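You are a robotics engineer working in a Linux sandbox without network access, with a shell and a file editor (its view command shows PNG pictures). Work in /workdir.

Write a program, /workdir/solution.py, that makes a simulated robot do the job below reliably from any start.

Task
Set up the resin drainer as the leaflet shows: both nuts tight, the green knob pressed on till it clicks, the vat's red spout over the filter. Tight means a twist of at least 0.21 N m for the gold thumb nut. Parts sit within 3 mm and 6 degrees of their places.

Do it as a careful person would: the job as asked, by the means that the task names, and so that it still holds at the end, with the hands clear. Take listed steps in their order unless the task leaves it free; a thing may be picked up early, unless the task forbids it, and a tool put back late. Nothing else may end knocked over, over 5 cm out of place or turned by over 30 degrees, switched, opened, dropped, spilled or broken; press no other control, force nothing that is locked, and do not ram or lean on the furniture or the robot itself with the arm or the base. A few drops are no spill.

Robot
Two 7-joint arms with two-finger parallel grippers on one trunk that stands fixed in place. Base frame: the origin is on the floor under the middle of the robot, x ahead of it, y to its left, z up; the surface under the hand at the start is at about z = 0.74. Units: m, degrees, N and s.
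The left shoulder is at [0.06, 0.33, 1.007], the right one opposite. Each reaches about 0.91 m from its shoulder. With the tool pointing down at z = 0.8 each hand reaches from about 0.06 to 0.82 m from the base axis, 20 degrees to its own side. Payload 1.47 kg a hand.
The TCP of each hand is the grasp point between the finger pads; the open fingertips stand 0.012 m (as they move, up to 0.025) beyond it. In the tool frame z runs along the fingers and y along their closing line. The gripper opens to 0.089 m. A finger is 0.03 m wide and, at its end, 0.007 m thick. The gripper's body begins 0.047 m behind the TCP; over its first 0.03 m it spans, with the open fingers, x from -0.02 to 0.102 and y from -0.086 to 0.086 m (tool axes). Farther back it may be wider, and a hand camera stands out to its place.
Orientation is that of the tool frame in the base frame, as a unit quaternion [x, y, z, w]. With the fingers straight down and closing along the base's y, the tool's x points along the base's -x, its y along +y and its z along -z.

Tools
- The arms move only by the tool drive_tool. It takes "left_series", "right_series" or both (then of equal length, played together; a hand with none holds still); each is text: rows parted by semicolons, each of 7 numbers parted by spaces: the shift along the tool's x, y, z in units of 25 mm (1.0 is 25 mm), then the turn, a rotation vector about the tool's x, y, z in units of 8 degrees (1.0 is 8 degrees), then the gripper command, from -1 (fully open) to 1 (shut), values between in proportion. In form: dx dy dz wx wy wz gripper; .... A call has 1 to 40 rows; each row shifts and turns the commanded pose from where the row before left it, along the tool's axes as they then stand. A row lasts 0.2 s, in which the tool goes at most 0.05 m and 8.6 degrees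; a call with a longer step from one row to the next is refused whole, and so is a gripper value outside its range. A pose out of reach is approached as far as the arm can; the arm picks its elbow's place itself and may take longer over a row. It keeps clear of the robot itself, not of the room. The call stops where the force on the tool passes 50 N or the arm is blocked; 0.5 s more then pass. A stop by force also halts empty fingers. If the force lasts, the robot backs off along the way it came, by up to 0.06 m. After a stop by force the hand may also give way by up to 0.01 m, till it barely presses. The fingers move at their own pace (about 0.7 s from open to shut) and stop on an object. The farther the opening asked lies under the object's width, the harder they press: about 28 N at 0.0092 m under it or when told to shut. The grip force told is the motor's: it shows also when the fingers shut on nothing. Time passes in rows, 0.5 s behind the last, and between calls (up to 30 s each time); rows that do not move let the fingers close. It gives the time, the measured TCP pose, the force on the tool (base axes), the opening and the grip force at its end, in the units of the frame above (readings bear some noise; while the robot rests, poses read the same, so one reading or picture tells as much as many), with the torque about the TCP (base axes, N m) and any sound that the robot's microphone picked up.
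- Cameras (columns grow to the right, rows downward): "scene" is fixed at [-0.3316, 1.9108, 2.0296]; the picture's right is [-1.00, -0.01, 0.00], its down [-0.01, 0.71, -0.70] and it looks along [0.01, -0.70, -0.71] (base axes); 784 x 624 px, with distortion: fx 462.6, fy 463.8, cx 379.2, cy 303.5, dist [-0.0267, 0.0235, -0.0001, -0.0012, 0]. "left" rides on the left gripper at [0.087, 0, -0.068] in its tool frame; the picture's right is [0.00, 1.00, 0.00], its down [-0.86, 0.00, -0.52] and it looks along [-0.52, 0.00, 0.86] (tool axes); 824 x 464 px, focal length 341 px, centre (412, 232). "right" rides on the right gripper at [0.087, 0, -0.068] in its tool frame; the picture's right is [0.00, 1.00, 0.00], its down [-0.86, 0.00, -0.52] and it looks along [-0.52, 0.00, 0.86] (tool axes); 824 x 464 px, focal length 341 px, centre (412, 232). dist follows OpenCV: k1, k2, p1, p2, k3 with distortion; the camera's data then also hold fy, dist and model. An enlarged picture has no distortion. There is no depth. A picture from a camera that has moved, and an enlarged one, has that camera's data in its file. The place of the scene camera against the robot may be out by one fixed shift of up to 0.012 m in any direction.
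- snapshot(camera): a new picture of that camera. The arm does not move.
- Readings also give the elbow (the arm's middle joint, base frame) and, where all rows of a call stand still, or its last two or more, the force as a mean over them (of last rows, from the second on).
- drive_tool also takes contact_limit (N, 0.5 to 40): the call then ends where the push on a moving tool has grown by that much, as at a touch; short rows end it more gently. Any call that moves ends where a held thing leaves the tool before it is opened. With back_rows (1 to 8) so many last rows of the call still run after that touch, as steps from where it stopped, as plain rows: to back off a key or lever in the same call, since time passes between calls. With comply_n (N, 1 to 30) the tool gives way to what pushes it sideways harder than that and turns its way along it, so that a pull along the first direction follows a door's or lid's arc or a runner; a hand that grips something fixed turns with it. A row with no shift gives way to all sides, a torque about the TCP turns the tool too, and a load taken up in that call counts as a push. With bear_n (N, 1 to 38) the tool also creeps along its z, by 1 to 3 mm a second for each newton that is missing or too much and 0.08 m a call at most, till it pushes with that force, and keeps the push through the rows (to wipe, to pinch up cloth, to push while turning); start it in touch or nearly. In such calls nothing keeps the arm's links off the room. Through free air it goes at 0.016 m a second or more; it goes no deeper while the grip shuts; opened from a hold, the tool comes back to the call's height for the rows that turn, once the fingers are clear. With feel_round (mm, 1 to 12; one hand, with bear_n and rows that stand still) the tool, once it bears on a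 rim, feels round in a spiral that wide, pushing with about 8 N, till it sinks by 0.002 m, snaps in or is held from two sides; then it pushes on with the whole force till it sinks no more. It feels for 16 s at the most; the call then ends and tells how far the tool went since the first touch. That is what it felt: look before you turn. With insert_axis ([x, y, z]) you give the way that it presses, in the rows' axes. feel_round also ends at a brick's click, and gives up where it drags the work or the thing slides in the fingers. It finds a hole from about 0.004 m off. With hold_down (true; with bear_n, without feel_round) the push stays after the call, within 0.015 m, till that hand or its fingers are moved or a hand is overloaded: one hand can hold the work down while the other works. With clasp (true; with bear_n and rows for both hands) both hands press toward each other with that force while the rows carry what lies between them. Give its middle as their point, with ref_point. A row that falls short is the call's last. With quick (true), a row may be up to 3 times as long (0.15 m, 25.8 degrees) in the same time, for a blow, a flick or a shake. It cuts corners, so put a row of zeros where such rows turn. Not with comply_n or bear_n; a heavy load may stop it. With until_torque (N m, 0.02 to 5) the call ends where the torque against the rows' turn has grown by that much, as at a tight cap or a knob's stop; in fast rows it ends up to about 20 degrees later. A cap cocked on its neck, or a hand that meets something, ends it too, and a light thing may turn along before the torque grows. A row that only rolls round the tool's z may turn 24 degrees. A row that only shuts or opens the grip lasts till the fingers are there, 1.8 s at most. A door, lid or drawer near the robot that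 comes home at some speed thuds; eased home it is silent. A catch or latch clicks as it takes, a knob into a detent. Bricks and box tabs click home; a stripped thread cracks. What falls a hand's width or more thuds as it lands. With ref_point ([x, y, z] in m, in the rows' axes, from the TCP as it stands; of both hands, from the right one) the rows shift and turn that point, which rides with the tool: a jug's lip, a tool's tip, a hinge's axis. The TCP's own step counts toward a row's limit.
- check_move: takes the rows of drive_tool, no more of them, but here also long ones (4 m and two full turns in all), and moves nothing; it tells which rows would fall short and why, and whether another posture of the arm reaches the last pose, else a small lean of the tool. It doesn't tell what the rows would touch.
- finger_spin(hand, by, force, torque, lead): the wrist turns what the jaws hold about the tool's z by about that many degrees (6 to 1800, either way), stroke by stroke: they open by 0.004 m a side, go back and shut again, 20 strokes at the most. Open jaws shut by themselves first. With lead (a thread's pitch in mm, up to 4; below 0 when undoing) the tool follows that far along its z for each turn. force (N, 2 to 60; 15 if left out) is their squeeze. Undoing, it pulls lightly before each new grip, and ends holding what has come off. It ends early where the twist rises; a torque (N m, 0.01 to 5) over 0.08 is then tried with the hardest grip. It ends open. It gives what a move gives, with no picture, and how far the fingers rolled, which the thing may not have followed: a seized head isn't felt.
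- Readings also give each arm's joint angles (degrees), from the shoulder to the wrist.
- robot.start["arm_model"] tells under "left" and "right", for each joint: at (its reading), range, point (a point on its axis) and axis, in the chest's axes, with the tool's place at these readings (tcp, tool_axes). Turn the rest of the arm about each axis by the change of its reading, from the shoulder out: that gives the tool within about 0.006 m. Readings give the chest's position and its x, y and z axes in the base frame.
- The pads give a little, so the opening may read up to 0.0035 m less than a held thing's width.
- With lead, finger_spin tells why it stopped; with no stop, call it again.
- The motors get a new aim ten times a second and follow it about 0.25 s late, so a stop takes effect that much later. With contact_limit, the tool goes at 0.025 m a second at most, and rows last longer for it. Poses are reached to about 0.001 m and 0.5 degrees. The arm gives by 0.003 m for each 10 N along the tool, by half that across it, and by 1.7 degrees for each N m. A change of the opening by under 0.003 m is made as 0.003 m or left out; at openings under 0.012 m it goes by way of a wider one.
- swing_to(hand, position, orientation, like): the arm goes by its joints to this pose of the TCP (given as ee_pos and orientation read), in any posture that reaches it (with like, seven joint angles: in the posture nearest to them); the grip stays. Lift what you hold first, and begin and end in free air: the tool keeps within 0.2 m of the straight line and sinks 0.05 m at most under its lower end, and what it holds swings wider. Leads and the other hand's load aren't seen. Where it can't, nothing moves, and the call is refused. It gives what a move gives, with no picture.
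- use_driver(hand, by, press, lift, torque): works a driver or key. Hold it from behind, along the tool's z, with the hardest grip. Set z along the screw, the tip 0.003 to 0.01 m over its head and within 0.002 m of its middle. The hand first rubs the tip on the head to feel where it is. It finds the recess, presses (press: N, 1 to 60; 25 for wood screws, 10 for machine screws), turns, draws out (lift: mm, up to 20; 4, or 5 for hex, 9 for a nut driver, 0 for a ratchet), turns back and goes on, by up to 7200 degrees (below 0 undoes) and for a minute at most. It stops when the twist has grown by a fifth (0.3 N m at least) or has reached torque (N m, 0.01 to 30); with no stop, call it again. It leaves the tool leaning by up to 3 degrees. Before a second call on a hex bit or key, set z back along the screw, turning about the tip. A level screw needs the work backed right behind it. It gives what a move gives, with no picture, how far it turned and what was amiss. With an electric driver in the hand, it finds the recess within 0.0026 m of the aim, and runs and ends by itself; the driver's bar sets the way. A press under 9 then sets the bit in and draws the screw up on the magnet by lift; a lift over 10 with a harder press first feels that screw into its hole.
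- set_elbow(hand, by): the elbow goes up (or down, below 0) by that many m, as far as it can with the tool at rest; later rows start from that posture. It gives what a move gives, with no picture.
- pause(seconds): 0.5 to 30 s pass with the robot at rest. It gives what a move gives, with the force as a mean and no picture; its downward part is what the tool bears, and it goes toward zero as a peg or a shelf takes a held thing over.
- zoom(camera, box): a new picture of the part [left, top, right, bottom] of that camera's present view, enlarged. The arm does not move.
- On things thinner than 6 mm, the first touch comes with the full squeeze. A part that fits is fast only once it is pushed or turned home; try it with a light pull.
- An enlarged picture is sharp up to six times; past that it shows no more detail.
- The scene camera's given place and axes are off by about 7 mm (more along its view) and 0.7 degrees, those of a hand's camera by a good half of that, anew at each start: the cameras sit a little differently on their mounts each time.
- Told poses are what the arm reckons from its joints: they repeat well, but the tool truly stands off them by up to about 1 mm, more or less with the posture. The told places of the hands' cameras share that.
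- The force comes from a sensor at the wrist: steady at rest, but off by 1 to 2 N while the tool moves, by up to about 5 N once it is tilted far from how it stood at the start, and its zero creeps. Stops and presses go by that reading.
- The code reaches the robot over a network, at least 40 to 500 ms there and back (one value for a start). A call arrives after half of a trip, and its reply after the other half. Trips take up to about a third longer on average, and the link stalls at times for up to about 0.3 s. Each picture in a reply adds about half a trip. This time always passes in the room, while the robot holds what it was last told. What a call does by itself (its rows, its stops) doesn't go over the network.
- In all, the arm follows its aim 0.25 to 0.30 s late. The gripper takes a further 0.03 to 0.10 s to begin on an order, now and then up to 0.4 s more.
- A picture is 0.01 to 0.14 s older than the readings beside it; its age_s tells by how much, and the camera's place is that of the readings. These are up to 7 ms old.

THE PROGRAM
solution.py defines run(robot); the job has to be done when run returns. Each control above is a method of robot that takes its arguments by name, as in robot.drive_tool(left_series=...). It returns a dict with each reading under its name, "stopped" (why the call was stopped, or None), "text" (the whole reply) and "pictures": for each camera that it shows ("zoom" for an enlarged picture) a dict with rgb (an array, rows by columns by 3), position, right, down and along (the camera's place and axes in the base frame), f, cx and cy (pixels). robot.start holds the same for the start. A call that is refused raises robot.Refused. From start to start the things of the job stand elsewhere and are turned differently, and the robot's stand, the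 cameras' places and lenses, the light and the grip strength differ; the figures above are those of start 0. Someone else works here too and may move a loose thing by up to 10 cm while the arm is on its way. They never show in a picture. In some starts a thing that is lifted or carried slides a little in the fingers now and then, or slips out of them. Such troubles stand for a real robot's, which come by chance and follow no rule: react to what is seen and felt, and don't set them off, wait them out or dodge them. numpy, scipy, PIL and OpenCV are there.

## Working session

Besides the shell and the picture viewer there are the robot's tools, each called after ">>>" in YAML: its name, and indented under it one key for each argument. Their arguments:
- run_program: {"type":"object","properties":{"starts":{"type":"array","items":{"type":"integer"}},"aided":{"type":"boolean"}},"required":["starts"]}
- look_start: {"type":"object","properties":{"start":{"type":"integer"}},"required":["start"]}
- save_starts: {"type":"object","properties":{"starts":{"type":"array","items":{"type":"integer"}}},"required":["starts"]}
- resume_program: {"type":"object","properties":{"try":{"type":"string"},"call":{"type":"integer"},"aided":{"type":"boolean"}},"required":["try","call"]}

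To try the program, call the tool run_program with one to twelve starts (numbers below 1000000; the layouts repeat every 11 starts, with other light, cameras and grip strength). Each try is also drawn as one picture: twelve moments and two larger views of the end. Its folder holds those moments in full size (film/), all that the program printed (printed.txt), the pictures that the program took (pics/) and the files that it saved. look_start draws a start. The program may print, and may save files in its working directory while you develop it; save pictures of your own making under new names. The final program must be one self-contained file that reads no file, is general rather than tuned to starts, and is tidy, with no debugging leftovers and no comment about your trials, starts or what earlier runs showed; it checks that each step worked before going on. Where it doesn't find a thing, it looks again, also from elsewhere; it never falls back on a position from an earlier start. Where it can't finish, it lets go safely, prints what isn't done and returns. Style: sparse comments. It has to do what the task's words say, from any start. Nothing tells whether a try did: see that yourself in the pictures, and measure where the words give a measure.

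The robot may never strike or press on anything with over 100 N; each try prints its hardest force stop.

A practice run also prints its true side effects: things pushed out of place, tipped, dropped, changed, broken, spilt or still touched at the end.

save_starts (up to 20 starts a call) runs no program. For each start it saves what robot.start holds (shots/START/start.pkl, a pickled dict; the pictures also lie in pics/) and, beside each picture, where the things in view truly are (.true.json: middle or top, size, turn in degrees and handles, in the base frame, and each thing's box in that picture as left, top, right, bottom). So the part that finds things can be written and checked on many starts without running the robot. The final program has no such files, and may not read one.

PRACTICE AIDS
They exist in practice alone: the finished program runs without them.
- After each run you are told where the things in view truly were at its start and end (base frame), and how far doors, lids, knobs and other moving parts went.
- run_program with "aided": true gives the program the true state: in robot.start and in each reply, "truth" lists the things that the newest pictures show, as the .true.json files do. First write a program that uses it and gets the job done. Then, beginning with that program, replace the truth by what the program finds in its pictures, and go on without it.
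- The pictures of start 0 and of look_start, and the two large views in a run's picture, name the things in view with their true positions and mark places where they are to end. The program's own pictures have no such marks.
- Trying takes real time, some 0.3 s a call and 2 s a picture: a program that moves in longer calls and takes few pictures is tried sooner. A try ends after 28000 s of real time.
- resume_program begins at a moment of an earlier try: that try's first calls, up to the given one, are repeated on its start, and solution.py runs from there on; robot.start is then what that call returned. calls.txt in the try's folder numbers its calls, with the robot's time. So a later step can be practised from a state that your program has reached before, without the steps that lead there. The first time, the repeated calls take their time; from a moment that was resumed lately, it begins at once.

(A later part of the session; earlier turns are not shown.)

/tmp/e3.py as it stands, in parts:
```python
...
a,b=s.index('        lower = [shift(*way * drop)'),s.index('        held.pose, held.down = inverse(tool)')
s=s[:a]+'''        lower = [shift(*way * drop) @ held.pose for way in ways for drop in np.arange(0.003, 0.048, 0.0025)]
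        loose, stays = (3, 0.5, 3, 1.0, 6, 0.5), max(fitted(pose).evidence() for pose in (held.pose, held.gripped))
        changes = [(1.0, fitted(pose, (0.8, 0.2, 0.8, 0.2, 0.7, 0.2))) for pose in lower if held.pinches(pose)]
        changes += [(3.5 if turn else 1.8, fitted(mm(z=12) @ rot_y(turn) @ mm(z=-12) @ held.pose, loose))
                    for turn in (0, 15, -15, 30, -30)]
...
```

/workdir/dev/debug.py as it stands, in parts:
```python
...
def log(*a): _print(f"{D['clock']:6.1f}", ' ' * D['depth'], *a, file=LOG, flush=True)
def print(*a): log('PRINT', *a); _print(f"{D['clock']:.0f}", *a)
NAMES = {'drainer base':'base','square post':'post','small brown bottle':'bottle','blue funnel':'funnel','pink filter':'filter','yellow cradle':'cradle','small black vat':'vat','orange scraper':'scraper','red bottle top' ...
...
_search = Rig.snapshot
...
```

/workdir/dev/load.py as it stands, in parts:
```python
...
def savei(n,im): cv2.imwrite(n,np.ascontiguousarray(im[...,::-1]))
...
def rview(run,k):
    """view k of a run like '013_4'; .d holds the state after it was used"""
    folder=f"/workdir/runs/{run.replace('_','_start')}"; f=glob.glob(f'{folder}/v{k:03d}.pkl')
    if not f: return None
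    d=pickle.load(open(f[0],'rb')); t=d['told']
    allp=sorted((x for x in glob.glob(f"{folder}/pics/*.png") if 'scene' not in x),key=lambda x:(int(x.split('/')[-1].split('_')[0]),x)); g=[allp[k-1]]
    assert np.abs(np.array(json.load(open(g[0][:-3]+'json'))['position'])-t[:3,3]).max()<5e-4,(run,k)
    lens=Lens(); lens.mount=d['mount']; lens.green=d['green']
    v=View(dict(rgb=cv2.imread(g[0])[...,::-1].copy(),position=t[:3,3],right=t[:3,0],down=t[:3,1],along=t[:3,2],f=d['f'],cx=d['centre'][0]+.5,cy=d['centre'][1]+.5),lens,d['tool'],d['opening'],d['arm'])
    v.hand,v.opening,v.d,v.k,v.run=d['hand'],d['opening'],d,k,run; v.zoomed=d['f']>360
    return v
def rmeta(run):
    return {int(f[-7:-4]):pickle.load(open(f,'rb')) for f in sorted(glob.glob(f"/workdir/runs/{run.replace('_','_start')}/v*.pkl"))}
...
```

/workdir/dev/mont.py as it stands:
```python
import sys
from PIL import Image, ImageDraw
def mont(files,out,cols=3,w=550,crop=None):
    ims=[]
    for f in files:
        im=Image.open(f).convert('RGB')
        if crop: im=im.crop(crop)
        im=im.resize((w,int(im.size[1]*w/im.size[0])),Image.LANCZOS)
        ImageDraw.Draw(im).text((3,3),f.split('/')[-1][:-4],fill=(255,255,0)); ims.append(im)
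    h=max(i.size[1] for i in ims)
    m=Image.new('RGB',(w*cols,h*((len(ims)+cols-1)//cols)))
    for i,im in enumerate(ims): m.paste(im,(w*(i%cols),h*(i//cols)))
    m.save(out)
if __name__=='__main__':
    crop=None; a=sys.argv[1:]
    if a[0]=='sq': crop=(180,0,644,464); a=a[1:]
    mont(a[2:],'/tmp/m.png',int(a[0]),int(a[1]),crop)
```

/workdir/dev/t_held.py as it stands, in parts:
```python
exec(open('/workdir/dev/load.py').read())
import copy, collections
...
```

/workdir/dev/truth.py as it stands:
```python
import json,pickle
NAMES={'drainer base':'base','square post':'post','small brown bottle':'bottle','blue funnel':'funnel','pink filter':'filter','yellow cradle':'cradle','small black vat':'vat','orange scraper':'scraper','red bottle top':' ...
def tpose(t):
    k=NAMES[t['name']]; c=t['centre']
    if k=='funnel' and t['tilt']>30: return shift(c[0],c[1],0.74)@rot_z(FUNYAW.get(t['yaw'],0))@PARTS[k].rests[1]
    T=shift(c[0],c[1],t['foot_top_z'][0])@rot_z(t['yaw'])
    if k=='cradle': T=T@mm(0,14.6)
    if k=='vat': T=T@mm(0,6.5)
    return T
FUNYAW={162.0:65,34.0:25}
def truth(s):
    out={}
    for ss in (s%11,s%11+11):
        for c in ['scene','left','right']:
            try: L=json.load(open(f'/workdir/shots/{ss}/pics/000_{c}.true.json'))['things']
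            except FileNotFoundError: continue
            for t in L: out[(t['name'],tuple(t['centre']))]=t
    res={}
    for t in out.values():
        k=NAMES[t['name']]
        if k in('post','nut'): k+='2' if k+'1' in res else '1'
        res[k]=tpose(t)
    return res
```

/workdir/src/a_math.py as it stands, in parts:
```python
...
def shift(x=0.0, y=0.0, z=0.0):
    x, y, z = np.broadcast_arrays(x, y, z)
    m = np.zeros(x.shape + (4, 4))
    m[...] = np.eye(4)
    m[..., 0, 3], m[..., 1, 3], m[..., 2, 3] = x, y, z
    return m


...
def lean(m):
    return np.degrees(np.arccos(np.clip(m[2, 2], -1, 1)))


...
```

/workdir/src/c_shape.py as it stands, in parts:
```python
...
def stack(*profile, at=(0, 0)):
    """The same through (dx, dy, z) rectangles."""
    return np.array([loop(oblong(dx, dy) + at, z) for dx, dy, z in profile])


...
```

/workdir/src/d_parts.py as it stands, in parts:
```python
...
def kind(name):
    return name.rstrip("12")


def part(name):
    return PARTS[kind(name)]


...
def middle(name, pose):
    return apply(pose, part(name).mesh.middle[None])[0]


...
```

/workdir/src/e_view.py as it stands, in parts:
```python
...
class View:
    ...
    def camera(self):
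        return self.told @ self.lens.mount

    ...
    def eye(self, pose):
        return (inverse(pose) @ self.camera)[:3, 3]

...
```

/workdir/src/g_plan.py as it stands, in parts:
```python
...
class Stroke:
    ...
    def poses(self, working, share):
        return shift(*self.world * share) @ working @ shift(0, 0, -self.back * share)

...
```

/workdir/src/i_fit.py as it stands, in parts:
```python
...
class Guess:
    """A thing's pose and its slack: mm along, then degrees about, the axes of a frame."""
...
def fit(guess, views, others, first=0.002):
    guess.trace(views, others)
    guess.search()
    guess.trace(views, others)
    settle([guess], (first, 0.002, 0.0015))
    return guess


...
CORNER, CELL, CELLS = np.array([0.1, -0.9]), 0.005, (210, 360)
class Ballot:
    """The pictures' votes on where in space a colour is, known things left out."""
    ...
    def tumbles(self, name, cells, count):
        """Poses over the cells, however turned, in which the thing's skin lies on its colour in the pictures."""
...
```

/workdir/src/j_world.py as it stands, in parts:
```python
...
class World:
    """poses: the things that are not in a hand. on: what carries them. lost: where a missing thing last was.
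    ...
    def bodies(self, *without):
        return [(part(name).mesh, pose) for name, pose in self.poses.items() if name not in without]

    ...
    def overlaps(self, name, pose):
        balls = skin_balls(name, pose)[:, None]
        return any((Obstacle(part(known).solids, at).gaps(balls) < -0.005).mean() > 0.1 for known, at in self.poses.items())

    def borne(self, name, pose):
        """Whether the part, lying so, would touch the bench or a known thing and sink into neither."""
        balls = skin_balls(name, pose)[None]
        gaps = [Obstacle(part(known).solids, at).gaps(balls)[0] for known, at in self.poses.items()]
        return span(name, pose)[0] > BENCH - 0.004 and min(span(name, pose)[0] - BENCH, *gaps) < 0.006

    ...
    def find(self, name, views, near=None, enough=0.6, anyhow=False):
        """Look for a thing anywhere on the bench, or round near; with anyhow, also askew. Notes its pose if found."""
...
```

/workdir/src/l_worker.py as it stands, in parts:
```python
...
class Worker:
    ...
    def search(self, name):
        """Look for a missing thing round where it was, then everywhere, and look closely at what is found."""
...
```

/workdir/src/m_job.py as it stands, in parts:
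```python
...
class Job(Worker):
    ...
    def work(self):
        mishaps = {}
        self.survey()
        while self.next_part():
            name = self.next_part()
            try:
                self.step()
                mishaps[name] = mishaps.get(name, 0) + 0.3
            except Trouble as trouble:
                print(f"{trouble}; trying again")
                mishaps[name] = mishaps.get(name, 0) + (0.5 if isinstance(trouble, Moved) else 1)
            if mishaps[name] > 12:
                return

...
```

View /tmp/m.png

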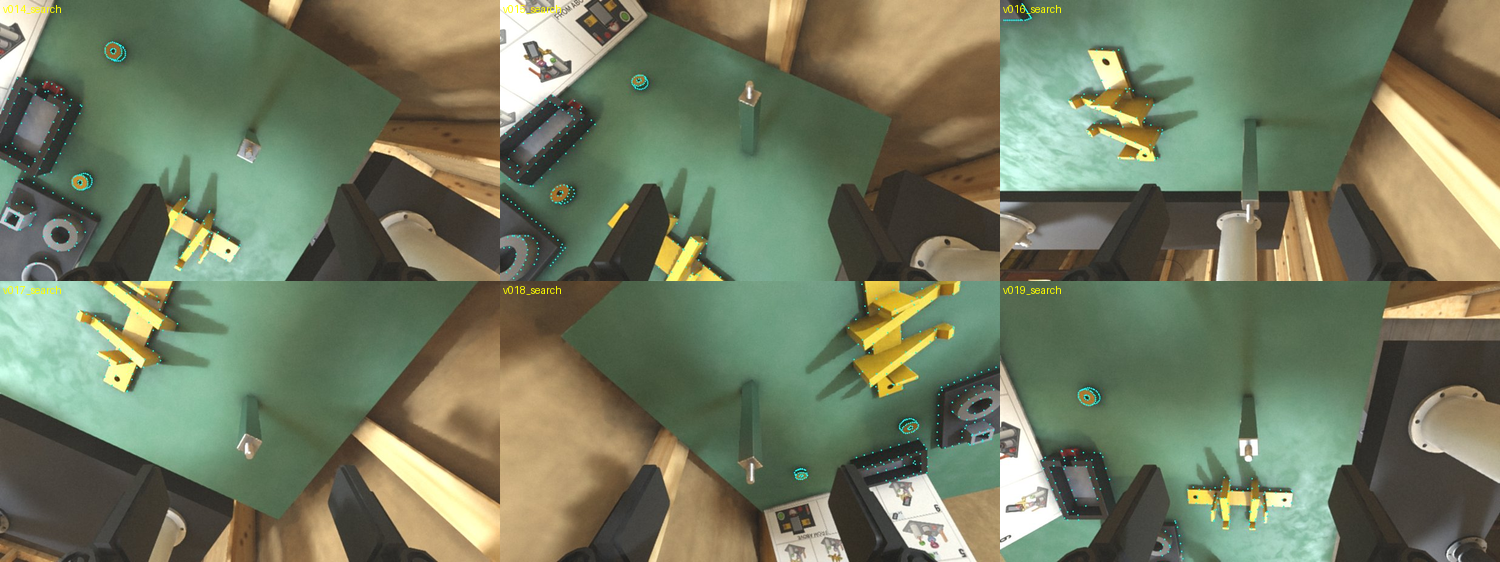

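```bash
cd /workdir && for s in 34 35 36; do echo "=== $s"; python3 dev/lg.py 026_$s | grep -E "PRINT|< find|NOROUTE|FLIP|GONE|real" | grep -v "find base" | sed 's/; trying again//' | cut -c1-165 | awk '!(/no free route/ || /NOROUTE/) || n++<2' | awk -v s=$s 's!=35 || $1<320'; done
```

```text
=== 34
 55.9 < find funnel 1.11 [0.6 0.4 0.76] on None [0.35 1.14 0.34 0.86 1.15] T[-0.1 1.1 1.1] tilt 65.1/65 [3s]
 67.2 < find funnel 1.11 [0.6 0.4 0.76] on None [0.29 1.14 0.35 0.6 1.14] T[-0.3 0.9 1.1] tilt 65.3/65 [3s]
 91.6 PRINT DROP cap [597. -46. 803.]
 98.3 PRINT the cap has slipped out of the fingers
 109.7 < find cap 1.19 [ 0.6 -0.05 0.76] on base [1.19 0 0 0 0.87] T[-0.7 0.8 -0.8] tilt 1.2/0
 119.1 < find cap 1.05 [ 0.6 -0.04 0.77] on base [1.05 0 0 0 0.81] T[-0.9 1.9 1.5] tilt 0.5/0
 141.3 PRINT DROP scraper [568. 118. 813.]
 150.3 PRINT the scraper has slipped out of the fingers
 164.2 < find scraper 1.10 [0.57 0.11 0.81] on block [0.16 1.1 0 0 0] T[ 0.2 0.2 -0.2] tilt 3.8/4 yaw 2.2
 182.7 < find scraper 1.07 [0.57 0.12 0.81] on block [0.15 1.07 0 0 0.4] T[ 0.2 0.6 -0.3] tilt 4.3/4 yaw 0.1
 675.1 PRINT DROP post2 [371. 440. 780.]
 684.3 PRINT the post has slipped out of the fingers
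 693.2 < find post2 0.59 [0.37 0.46 0.83] on None [0.01 0.57 0.59 0 0.29] T[ 0.2 19.8 0.5] yaw -8.2 [2s]
 704.4 < find post2 0.00 [2s]
 739.8 < find post2 0.43 [ 0.69 -0.2 0.84] on base [0.43 1.01 0.33 0.4 0.37] T[ 78.9 -459.9 8.3] tilt 2.5/0 yaw -11.6 [6s]
 758.2 < find post2 0.00 [2s]
 758.2 PRINT the post is nowhere to be seen
 773.2 < find post2 0.79 [0.37 0.44 0.83] on None [0.01 0.59 0.79 0 0.43] T[-2.2 0.5 0.5] yaw -11.8 [2s]
 784.6 < find post2 0.00 [2s]
 816.5 < find post2 0.00 [6s]
 816.5 PRINT the post is nowhere to be seen
 835.0 < find post2 0.46 [0.17 0.41 0.79] on None ASKEW [0.04 1.07 0.25 0.2 0.54] T[-202.4 -28.2 -40.2] tilt 123.2/0 yaw -14.8 [3s]
 845.9 < find post2 0.00 [2s]
 878.0 < find post2 0.49 [0.9 0.31 0.83] on None [0.49 1.07 0.49 0 0.41] T[283.3 54.8 -5.5] yaw -13.4 [7s]
 890.3 < find post2 0.60 [0.9 0.3 0.83] on None [0 0 0.6 0.19 0] T[281.2 42.8 -5.5] yaw -21.8 [2s]
 910.8 NOROUTE left [[-11.0 70.0 16.0 54.0 108.0 31.0 -135.0] [58.0 26.0 -28.0 107.0 136.0 42.0 -137.0]] [-9.69 13. ] [[0.9065454280685545 0.30193090554282026 0.8387
 910.8 PRINT there is no free route for the left arm
 942.0 PRINT Not done: filter knob post1 post2 cradle nut1 nut2 vat
 942.0 real 1123 cpu 133 calls 502 pics 158
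=== 35
 70.1 PRINT the cap has slipped out of the fingers
 77.1 < find cap 1.17 [0.62 0.04 0.77] on base [1.17 0.08 0 0.07 0.88] T[-0.5 1.4 2.7] tilt 1.8/0
 91.1 < find cap 1.19 [0.62 0.04 0.76] on base [1.19 0.09 0 0.07 0.77] T[-0.4 0.5 0.8] tilt 1.7/0 [2s]
 154.2 PRINT DROP bottle [590. 309. 898.]
 163.5 PRINT the bottle has slipped out of the fingers
 172.6 < find bottle 0.00
 181.9 NOROUTE right [[0.0 -46.0 -9.0 121.0 -7.0 104.0 50.0] [-100.0 -70.0 48.0 106.0 42.0 132.0 136.0]] [37.72 40. ] [[0.2697250692852192 -0.400072608843499 1.15998
 181.9 PRINT there is no free route for the right arm
 198.7 < find bottle 0.00 [4s]
 198.7 PRINT the bottle is nowhere to be seen
 212.6 < find bottle 0.00
 246.2 < find bottle 0.00 [4s]
 246.2 PRINT the bottle is nowhere to be seen
 260.4 < find bottle 0.50 [0.55 0.03 0.8 ] on base [0.5 0.21 0 0] T[ -37.5 -242.7 0.9] tilt 2.6/60
 279.3 < find bottle 0.00
 316.8 < find bottle 0.00 [6s]
 316.8 PRINT the bottle is nowhere to be seen
=== 36
 83.8 PRINT DROP scraper [578. 144. 851.]
 90.5 PRINT the scraper has slipped out of the fingers
 101.6 < find scraper 0.00
 113.9 NOROUTE right [[1.0 -46.0 -9.0 121.0 -7.0 104.0 50.0] [-100.0 -70.0 48.0 106.0 42.0 132.0 136.0]] [37.58 40. ] [[0.27060494168043253 -0.40024510107931716 1.16
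 113.9 PRINT there is no free route for the right arm
 128.3 < find scraper 0.00 [5s]
 128.3 PRINT the scraper is nowhere to be seen
 147.0 < find scraper 0.00
 177.1 < find scraper 0.00 [5s]
 177.1 PRINT the scraper is nowhere to be seen
 193.6 < find scraper 0.00
 228.6 < find scraper 0.00 [4s]
 228.6 PRINT the scraper is nowhere to be seen
 248.1 < find scraper 0.00
 273.7 < find scraper 0.00 [5s]
 273.7 PRINT the scraper is nowhere to be seen
 292.8 < find scraper 0.55 [0.59 0.22 0.79] on None ASKEW [0.1 0.1 0 0 0.63] T[1.6 7.1 6.5] tilt 93.7/87 yaw -89.1
 300.5 < find scraper 1.07 [0.59 0.21 0.78] on None ASKEW [0.01 0.06 0 0 1.15] T[-0.5 -0.1 0.2] tilt 85.8/87 yaw 36.0
 318.3 < find scraper 0.00
 318.3 PRINT the fingers did not close properly on the scraper
 488.9 PRINT DROP spindle [575. -44. 810.]
 496.1 PRINT the spindle has slipped out of the fingers
 508.6 < find spindle 1.14 [ 0.57 -0.04 0.83] on base [1.14 0.56 0.24 1.14] T[-0.2 -0.5 -0.1] tilt 0.1/0 [2s]
 526.0 < find spindle 1.10 [ 0.57 -0.04 0.83] on base [1.1 0.3 0.14 1.1] T[-0.3 0.5 0.8] tilt 0.1/0 [2s]
 653.8 PRINT DROP filter [483. -43. 952.]
 659.4 PRINT the filter has slipped out of the fingers
 671.6 < find filter 0.45 [ 0.48 -0.07 0.89] on funnel [0.45 0.05 0 0.06 0 0] T[-2.4 -7.6 -7.8] tilt 1.5/53 [2s]
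 685.0 < find filter 0.00 [2s]
 710.6 < find filter 0.50 [ 0.48 -0.07 0.89] on funnel [0.5 0 0 0 0 0] T[-3.4 -8.4 -9. ] tilt 1.0/53 [6s]
 730.0 < find filter 0.56 [ 0.48 -0.07 0.88] on funnel [0.56 0.04 0 0.06 0 0] T[ -2.4 -9.3 -14.4] tilt 1.3/53 [2s]
 745.9 PRINT DROP knob [747. 114. 790.]
 752.0 PRINT the knob has slipped out of the fingers
 757.7 < find knob 1.12 [0.74 0.07 0.75] on None [0.16 0.72 1.15 0.53 1.14] T[ 0.5 -1.5 0.4] tilt 180.0/180
 766.2 < find knob 1.09 [0.74 0.07 0.75] on None [0 0.57 1.12 0.47 1.15] T[ 0.3 -1. 0.4] tilt 180.0/180 [2s]
1065.7 PRINT the knob does not go into its place
1385.2 PRINT the knob does not go into its place
1398.6 < find knob 1.05 [0.43 0.14 0.75] on None [0.68 1.08] T[-0.3 -0. 0.4] tilt 180.0/180
1398.6 PRINT the knob is not where it was
1760.8 GONE v316 nut2 tint 0.00 0.99 39
1760.8 < find nut2 0.00
1763.5 PRINT the nut is not where it was
1767.7 < find nut2 1.12 [ 0.71 -0.37 0.75] on None [0 1.12 0.77 0.72 0] T[-0.4 0.8 0.2]
1777.1 < find nut2 1.00 [ 0.71 -0.37 0.75] on None [0 1.0 0.59 0.59 0.84] T[0.2 0.4 0.2]
1791.5 PRINT the nut has slipped out of the fingers
1796.5 < find nut2 1.15 [ 0.71 -0.37 0.75] on None [0 1.15 0.74 0.74 1.16] T[0.4 0.2 0.2]
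1806.3 < find nut2 1.13 [ 0.71 -0.37 0.75] on None [0 1.13 0.61 0.59 0.81] T[0.5 0.7 0.2]
2017.8 PRINT The drainer is set up.
2017.8 real 3321 cpu 205 calls 1385 pics 366
```

```bash
cd /workdir && for s in 34 35 36; do grep -n "> search" runs/026_start$s/log.txt | head -3 | cut -c1-50 | tr '\n' ' '; ls runs/026_start$s/*search.jpg | sed 's/.*\/v//; s/_search.jpg//' | head -100 | tr '\n' ' ' | cut -c1-420; echo; done; a=($(ls runs/026_start35/*search.jpg)); b=($(ls runs/026_start36/*search.jpg)); python3 dev/lg.py 026_36 296 345 -a | grep -v "#" | cut -c1-150 | head -12;  python3 dev/lg.py 026_36 655 732 -a | grep -E "refit|held" | head -2 | cut -c1-100; python3 dev/mont.py 3 500 ${a[6]} ${a[7]} ${a[8]} ${b[0]} ${b[1]} ${b[2]}
```

```text
36:  29.0  > search ==== funnel 70:  98.3  > search ==== cap 105: 150.3  > search ==== scraper 010 011 012 013 014 015 020 021 022 023 024 025 030 031 032 033 034 035 110 111 112 113 114 115 116 117 118 119 120 121 122 123 124 125 126 127 128 129 130 131 132 133 134 135 136 137 138 139 140 141 142 143 144 145 146 147 148 149 150 151 152 153 154 

62:  70.1  > search ==== cap 138: 163.5  > search ==== bottle 156: 198.7  > search ==== bottle 015 016 017 018 019 020 034 035 036 037 038 039 040 041 042 043 044 045 046 047 048 049 050 051 052 053 054 055 056 057 058 059 060 061 062 063 064 065 066 067 068 069 070 071 072 073 074 075 076 077 078 079 080 081 082 083 084 085 086 087 088 089 090 091 092 093 094 095 096 097 098 099 100 101 102 103 104 105 106 107 108 109 110 111 112 113 114 115 116 117 118 119 120 121 122 123 124 125 126 127 

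92:  90.5  > search ==== scraper 112: 128.3  > search ==== scraper 132: 177.1  > search ==== scraper 023 024 025 026 027 028 029 030 031 032 033 034 035 036 037 038 039 040 041 042 043 044 045 046 047 048 049 050 051 052 053 054 055 056 057 058 059 060 061 062 063 064 065 066 067 068 107 108 109 110 111 112 141 142 143 144 145 146 147 148 149 150 151 152 153 154 155 156 161 162 163 164 165 166 317 318 319 320 321 322 326 327 328 329 330 331 

 300.5 < find scraper 1.07 [0.59 0.21 0.78] on None ASKEW [0.01 0.06 0 0 1.15] T[-0.5 -0.1 0.2] tilt 85.8/87 yaw 36.0
 300.5 > install ==== scraper
 300.5 > set_aside ==== scraper
 300.5 > fetch scraper l g25(-90) 4.8+0.7=10.6 to [0.32 0.39]
 307.7 refit v69 scraper True [0.96] 203 tint 1.00 0.00 61 d[ 0.4 -0.7 0. ] 0.1deg T[-0.1 -0.8 0.2] tilt 85.8/87 yaw 35.9
 307.7 refit v69 base True [0.8] 192 tint 0.99 0.00 21 d[ 0.5 -0.3 0. ] 0.0deg T[-1.1 -1.8 -0.2] yaw -0.5
 307.7 refit v69 block True [0.99] 435 tint 0.94 0.00 35 d[0.3 0.7 0. ] 0.1deg T[ 0. -0.9 -0. ] yaw -0.2
 307.7 refit v69 post1 True [0.79] 366 tint 0.00 0.00 0 d[0.2 0.5 0. ] 2.7deg T[ 0.4 -1. 0.5] tilt 0.3/0 yaw -1.5
 307.7 refit v69 filter True [0.91] 176 tint 0.76 0.00 48 d[ 0.7 -0.4 0. ] 0.0deg T[ 0.1 -0.6 0.1]
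 307.7 refit v69 spindle True [1.0] 178 tint 0.98 0.00 33 d[-0. -0.2 0. ] 0.0deg T[-0.7 -0.7 -0.5]
 307.7 refit v69 roll True [1.0] 101 tint 0.87 0.00 29 d[ 1.4 -0.8 0. ] 0.0deg T[ 0.6 -1.3 0. ]
 310.4 refit v70 scraper True [0.87] 205 tint 1.00 0.00 59 d[-0.1 0.7 0. ] 0.1deg T[-0.2 -0.1 0.2] tilt 85.8/87 yaw 35.9
```

View /tmp/m.png

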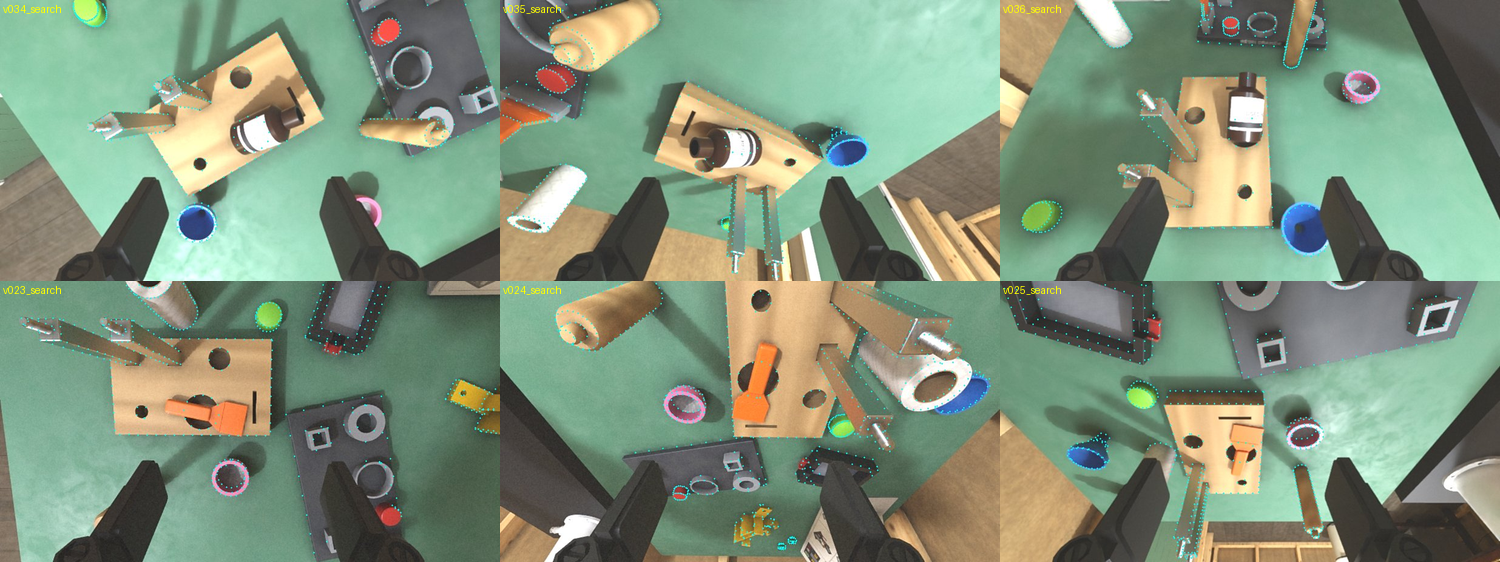

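```bash
cd /workdir && cat > dev/t_find.py <<'E'
# t_find.py RUNS [names] [-v]: replay the three-view searches of runs
exec(open('/workdir/dev/load.py').read())
import re
np.set_printoptions(precision=1)
JD=[]; _j=World.judge; _g=World.guesses
def guesses(self,*a):
    JD.clear()
    for c,h,g in _g(self,*a): JD.append(0); yield c,h,g
def judge(self,g,v):
    r=_j(self,g,v)
    if JD: JD[-1]=max(JD[-1],round(float(r),2))
    return r
World.guesses,World.judge=guesses,judge
def cases(run):
    """(name, view ids, near or None) for each search's first three views, and the close views if they follow"""
    folder=f"/workdir/runs/{run.replace('_','_start')}"; M=rmeta(run); ids=sorted(int(f.split('/v')[-1][:3]) for f in glob.glob(folder+'/v*_search.jpg'))
    n=0; out=[]; name=None; seen={}
    for l in open(folder+'/log.txt'):
        m=re.search(r'#(\d+)',l)
        if m: n=int(m[1])
        m=re.search(r'> search ==== (\w+)',l)
        if m: name,n0=m[1],n
        elif name and '< find' in l:
            vs=[k for k in ids if n0<M[k]['call']<=n+1]; n0=n+1
            if vs: out.append((name,vs))
        elif re.search(r'> (install|screw|press|finish|put_away|insert)',l): name=None
    return M,out
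def world_of(d,name):
    w=World(); w.poses={k:v for k,v in d['poses'].items() if k!=name}; w.placed=set(d['placed'])-{name}; w.on=dict(d['on']); w.low,w.high=d['low'],d['high']; return w
def truth_of(M,vs,name,w):
    ts=[t for k in vs for t in M[k]['truth'] if NAMES.get(t['name'])==kind(name)]
    ts=[t for t in ts if not any(kind(n)==kind(name) and np.linalg.norm(middle(n,p)-t['centre'])<0.012 for n,p in w.poses.items())]
    return ts[-1] if ts else None
if __name__=='__main__':
    only=[a for a in sys.argv[1:] if a[0].isalpha()]; most=int(([a[2:] for a in sys.argv if a[:2]=='-n'] or [4])[0])
    for run in [a for a in sys.argv[1:] if a[0].isdigit()]:
        M,cs=cases(run); count={}
        for name,vs in cs:
            if only and kind(name) not in only: continue
            d=M[vs[0]]; w=world_of(d,name); t=truth_of(M,vs,name,w); key=(name,t and tuple(np.round(t['centre'],2))); count[key]=count.get(key,0)+1
            if count[key]>most: continue
            views=[rview(run,k) for k in vs]; near=None
            if len(vs)<=3:
                A=sum(np.eye(3)-np.outer(v.camera[:3,2],v.camera[:3,2]) for v in views); near=np.linalg.lstsq(A,sum((np.eye(3)-np.outer(v.camera[:3,2],v.camera[:3,2]))@v.camera[:3,3] for v in views),rcond=None)[0]
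            w.lost[name]=shift(0.1,0.8,0.74); t0=time.process_time(); s=w.find(name,views,near,0.3,True)
            e=(middle(name,w.poses[name])-t['centre'])*1000 if t and s else None
            bad=(t is not None and (e is None or np.abs(e).max()>3.5 or min(abs(lean(w.poses[name])-t['tilt']),abs(180-lean(w.poses[name])-t['tilt'])+999*(name!='roll'))>5 or s<0.8)) or (t is None and s>0.6)
            if bad or '-v' in sys.argv: print('BAD' if bad else '   ',run,name,f'v{vs[0]}+{len(vs)}',f'{s:.2f}',w.on.get(name) or '','ASKEW'*bool(w.askew.get(name)),JD,e if t else 'unseen',t and s and f"tilt {lean(w.poses[name]):.0f}/{t['tilt']}",f'{time.process_time()-t0:.0f}s',flush=True)
            count['n']=count.get('n',0)+1
        print(run,count.get('n'),'cases')
E
cat > /tmp/t1.py <<'E'
__name__='x'
exec(open('/workdir/dev/t_find.py').read())
for run,name,vs in (('026_35','bottle',[34,35,36]),('026_36','scraper',[23,24,25]),('026_36','filter',[141,142,143])):
    M=rmeta(run); w=world_of(M[vs[0]],name); t=truth_of(M,vs,name,w); views=[rview(run,k) for k in vs]; print(name,t['centre'],t['tilt'])
    cells = CORNER + np.stack(np.mgrid[:CELLS[0], :CELLS[1]], -1) * CELL; allowed=np.linalg.norm(cells-t['centre'][:2],axis=2)<0.16
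    b=Ballot(views,part(name).colours,w.poses)
    for p in b.tumbles(name,cells[allowed],5):
        g=fit(Guess(name,p,(3,3,3,5,5,5),shift(*middle(name,p))),views,w.bodies(),0.004)
        print(' ',(middle(name,p)-t['centre'])*1000,round(lean(p)),'->',(middle(name,g.pose)-t['centre'])*1000,round(lean(g.pose)),'%.2f'%w.judge(g,views),w.overlaps(name,g.pose),w.borne(name,g.pose))
    savei(f'/tmp/b_{name}.png',(np.dstack([b.sheets[0][...,0]+0.25*(1-b.sheets[0][...,1])]*3)*255).astype('u1'))
E
OMP_NUM_THREADS=1 python3 /tmp/t1.py; python3 dev/mont.py 3 500 /tmp/b_bottle.png /tmp/b_scraper.png /tmp/b_filter.png runs/026_start36/v14[123]_search.jpg
```

```text
bottle [0.588, 0.275, 0.803] 60
  [ -1.1   3.5 -12. ] 3 -> [  0.3   6.8 -13.7] 5 0.55 True True
  [-0.8  3.3 -8. ] 10 -> [-1.6  7.7 -7.5] 7 0.54 True True
  [-1.2 13.7 -6.9] 10 -> [-2.7 12.1 -4.7] 8 0.52 True True
  [ 1.1  8.6 -5.9] 9 -> [ 2.6  9.8 -2.9] 12 0.55 True True
  [ 0.1  6.  -8.8] 13 -> [-1.7  4.6 -8.8] 11 0.56 True True
scraper [0.59, 0.214, 0.779] 87
  [ 2.2 -3.9 -3.5] 78 -> [ 9.5 -2.5 -6.6] 75 0.46 True False
  [-2.4 -5.4 -3.9] 80 -> [ 4.5 -1.9 -5.1] 76 0.47 True False
  [ 1.7 -5.3 -0.5] 78 -> [ 8.6 -4.4  0. ] 81 0.45 True True
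  [-1.1 -1.6 -2.4] 77 -> [ 3.6 -1.  -0.3] 81 0.46 True True
  [ 4.5  7.9 -1.8] 103 -> [ 7.1 10.5  0.6] 103 0.47 True True
filter [0.48, -0.057, 0.896] 53
  [-2.9 -3.6 -0.9] 55 -> [0.2 0.1 1.4] 53 0.98 True True
  [-2.  -2.4  0.3] 46 -> [0.2 0.2 1.4] 53 0.97 True True
  [-3.5 -3.8 -3.9] 52 -> [0.1 0.1 1.3] 53 0.97 True True
  [-4.8 -1.5  0.3] 60 -> [0.2 0.8 1.1] 55 0.89 True True
  [ -2.3 -12.7  -0.4] 109 -> [ 0.1 -9.1 -3. ] 109 0.46 True True
```

View /tmp/m.png

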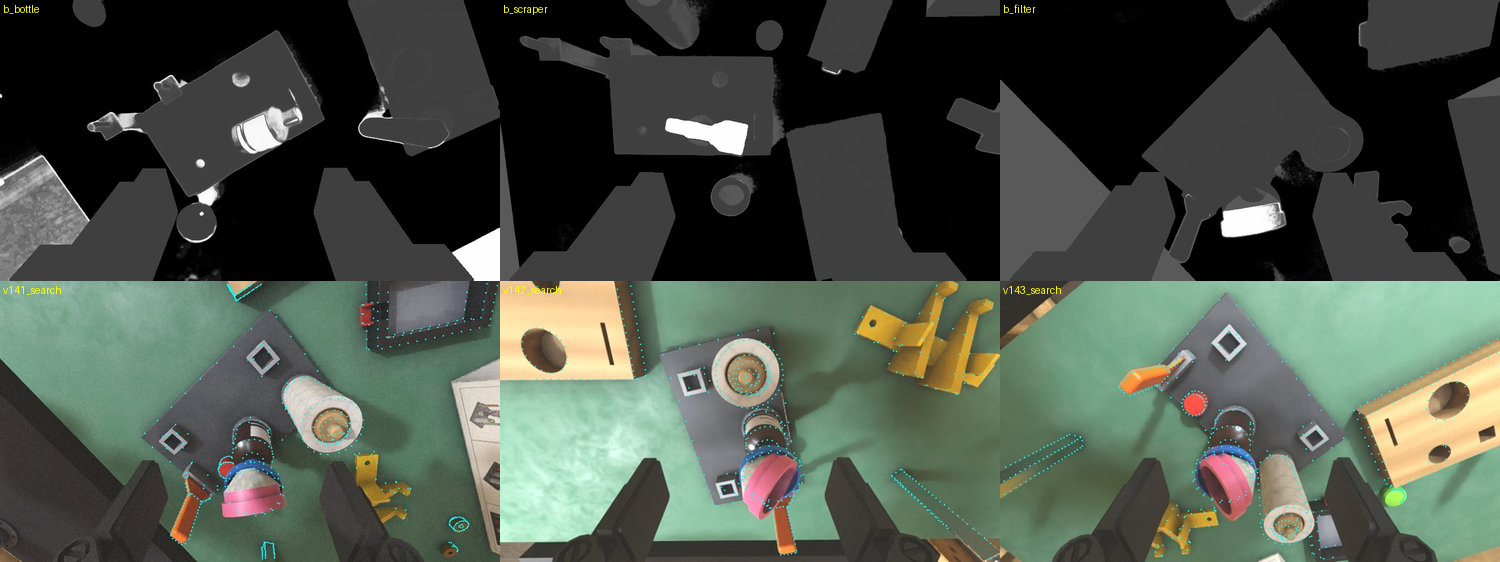

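```bash
cd /workdir && python3 dev/lg.py 026_36 766 850 -a | grep -E "knob|PRINT|lower" | grep -v "#" | head -24 | cut -c1-150; python3 dev/lg.py 026_34 889 912 -a | grep -E "post2|PRINT|fetch|NOROUTE|#" | head -24 | cut -c1-150
```

```text
 766.2 < find knob 1.09 [0.74 0.07 0.75] on None [0 0.57 1.12 0.47 1.15] T[ 0.3 -1. 0.4] tilt 180.0/180 [2s]
 766.2 > install ==== knob
 766.2 > set_aside ==== knob
 766.2 > fetch knob l g20(-45) 6.1+0.5=10.6 to [0.43 0.27]
 792.9 refit v167 knob True [1.0] 115 tint 0.94 0.05 44 d[ 0.2 -0.6 0. ] 0.0deg T[ 0.5 -1.6 0.4] tilt 180.0/180
 795.7 refit v168 knob True [1.0] 154 tint 0.91 0.09 44 d[-0.2 0. 0. ] 0.0deg T[ 0.3 -1.5 0.4] tilt 180.0/180
 797.9 refit v169 knob True [0.99] 202 tint 0.91 0.09 44 d[0. 0.3 0. ] 0.0deg T[ 0.4 -1.2 0.4] tilt 180.0/180
 801.2 held v170 knob [84 86] d[ 0.6 -0.2 -0.2] 0.2deg T[ 0.3 -0.9 -0.4] tilt 179.6/180
 805.4 held v171 knob [62 69] d[-1.4 0.2 0.6] 0.4deg T[-0.3 0.7 -0.1] tilt 89.7/90
 809.5 < lower height -0.3 off [ 0.1 -0.7]
 812.1 refit v172 knob True [0.69] 157 tint 0.81 0.12 44 d[-2.5 -5.6 0. ] 1.8deg T[-0.5 0.4 0. ] tilt 90.0/85
 812.1 > install ==== knob
 812.1 > fetch knob l g14(-45) 3.2+0.6=3.7 to [ 0.57 -0.04]
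 818.2 refit v173 knob True [0.84] 145 tint 1.00 0.00 46 d[ 1. -1.5 0. ] 1.3deg T[ 0.6 -1.1 0. ] tilt 90.0/85
 820.9 refit v174 knob True [0.76] 191 tint 0.97 0.02 44 d[-0.5 1.1 0. ] 0.6deg T[ 0. -0.1 0. ] tilt 90.0/85
 822.9 refit v175 knob True [0.61] 234 tint 0.82 0.13 40 d[-0.6 0.8 0. ] 7.3deg T[-0.6 0.7 0. ] tilt 90.0/85
 827.4 held v176 knob [30 48] SLID d[ 1.3 -0.5 -0.4] 10.1deg T[-1.5 1.2 -0.5] tilt 99.9/85
 836.6 held v177 knob [63 65] d[1. 0.3 0.1] 0.9deg T[ 0.4 -1.3 2.8] tilt 1.1/18
 840.2 held v179 knob [60 63] d[-0.3 0.1 0. ] 0.1deg T[ 0.7 -1.2 3. ] tilt 0.5/16
 843.4 < lower height 15.4 off [0.1 0.4]
 846.0 < lower height 15.5 off [ 0.4 -0.5]
 848.6 < lower height 15.1 off [-0.1 -0.1]
 890.3 #485 swing l p [831.6 312.2 997.6] F [-0.3 0.0 0.0] w 88.5 0.0 [1 35 1 80 -3 25 4]
 890.3 < find post2 0.60 [0.9 0.3 0.83] on None [0 0 0.6 0.19 0] T[281.2 42.8 -5.5] yaw -21.8 [2s]
 890.3 > fetch filter l g10(-78) 4.3+1.2=5.5 to [ 0.62 -0.11]
 896.1 #487 drive l 1 p [831.6 312.2 997.6] F [-0.3 0.0 -0.2] w 76.5 0.1 q
 900.3 #488 swing l p [847.5 337.4 802.4] F [-0.2 -0.1 -0.1] w 76.5 0.1 [-20 62 18 74 114 38 -149]
 900.3 refit v155 post2 False [0.13] 322 tint 0.62 0.30 26 d[0. 0. 0.] 0.0deg T[281.2 42.8 -5.5] yaw -21.8
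 903.6 #490 drive l 9 {6} p [882.7 316.1 793.4] F [-0.2 0.3 -0.6] w 76.5 0.0 q
 906.3 #492 drive l 6 {6} p [906.8 301.8 788. ] F [-0.2 -0.4 -0.3] w 76.5 0.0 q
 908.5 #494 drive l 1 p [906.9 301.6 788.5] F [-0.2 -0.2 -0.2] w 59.2 27.9 q
 910.8 #495 drive l 7 p [906.8 301.6 838.4] F [-0.3 -0.1 -0.9] w 59.2 28.3 q
 910.8 NOROUTE left [[-11.0 70.0 16.0 54.0 108.0 31.0 -135.0] [58.0 26.0 -28.0 107.0 136.0 42.0 -137.0]] [-9.69 13. ] [[0.9065454280685545 0.301930905
 910.8 PRINT there is no free route for the left arm; trying again
 910.8 NOROUTE left [[-11.0 70.0 16.0 54.0 108.0 31.0 -135.0] [58.0 26.0 -28.0 107.0 136.0 42.0 -137.0]] [-9.69 13. ] [[0.9065454280685545 0.301930905
 910.8 PRINT there is no free route for the left arm; trying again
 910.8 NOROUTE left [[-11.0 70.0 16.0 54.0 108.0 31.0 -135.0] [-79.0 48.0 38.0 110.0 27.0 87.0 -141.0]] [-9.69 13. ] [[0.9065454280685545 0.3019309055
 910.8 PRINT there is no free route for the left arm; trying again
 910.8 NOROUTE left [[-11.0 70.0 16.0 54.0 108.0 31.0 -135.0] [-79.0 48.0 38.0 110.0 27.0 87.0 -141.0]] [-9.69 13. ] [[0.9065454280685545 0.3019309055
 910.8 PRINT there is no free route for the left arm; trying again
 910.8 NOROUTE left [[-11.0 70.0 16.0 54.0 108.0 31.0 -135.0] [-79.0 48.0 38.0 110.0 27.0 87.0 -141.0]] [-9.69 13. ] [[0.9065454280685545 0.3019309055
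 910.8 PRINT there is no free route for the left arm; trying again
 910.8 NOROUTE left [[-11.0 70.0 16.0 54.0 108.0 31.0 -135.0] [-79.0 48.0 38.0 110.0 27.0 87.0 -141.0]] [-9.69 13. ] [[0.9065454280685545 0.3019309055
 910.8 PRINT there is no free route for the left arm; trying again
 910.8 NOROUTE left [[-11.0 70.0 16.0 54.0 108.0 31.0 -135.0] [-79.0 48.0 38.0 110.0 27.0 87.0 -141.0]] [-9.69 13. ] [[0.9065454280685545 0.3019309055
 910.8 PRINT there is no free route for the left arm; trying again
```

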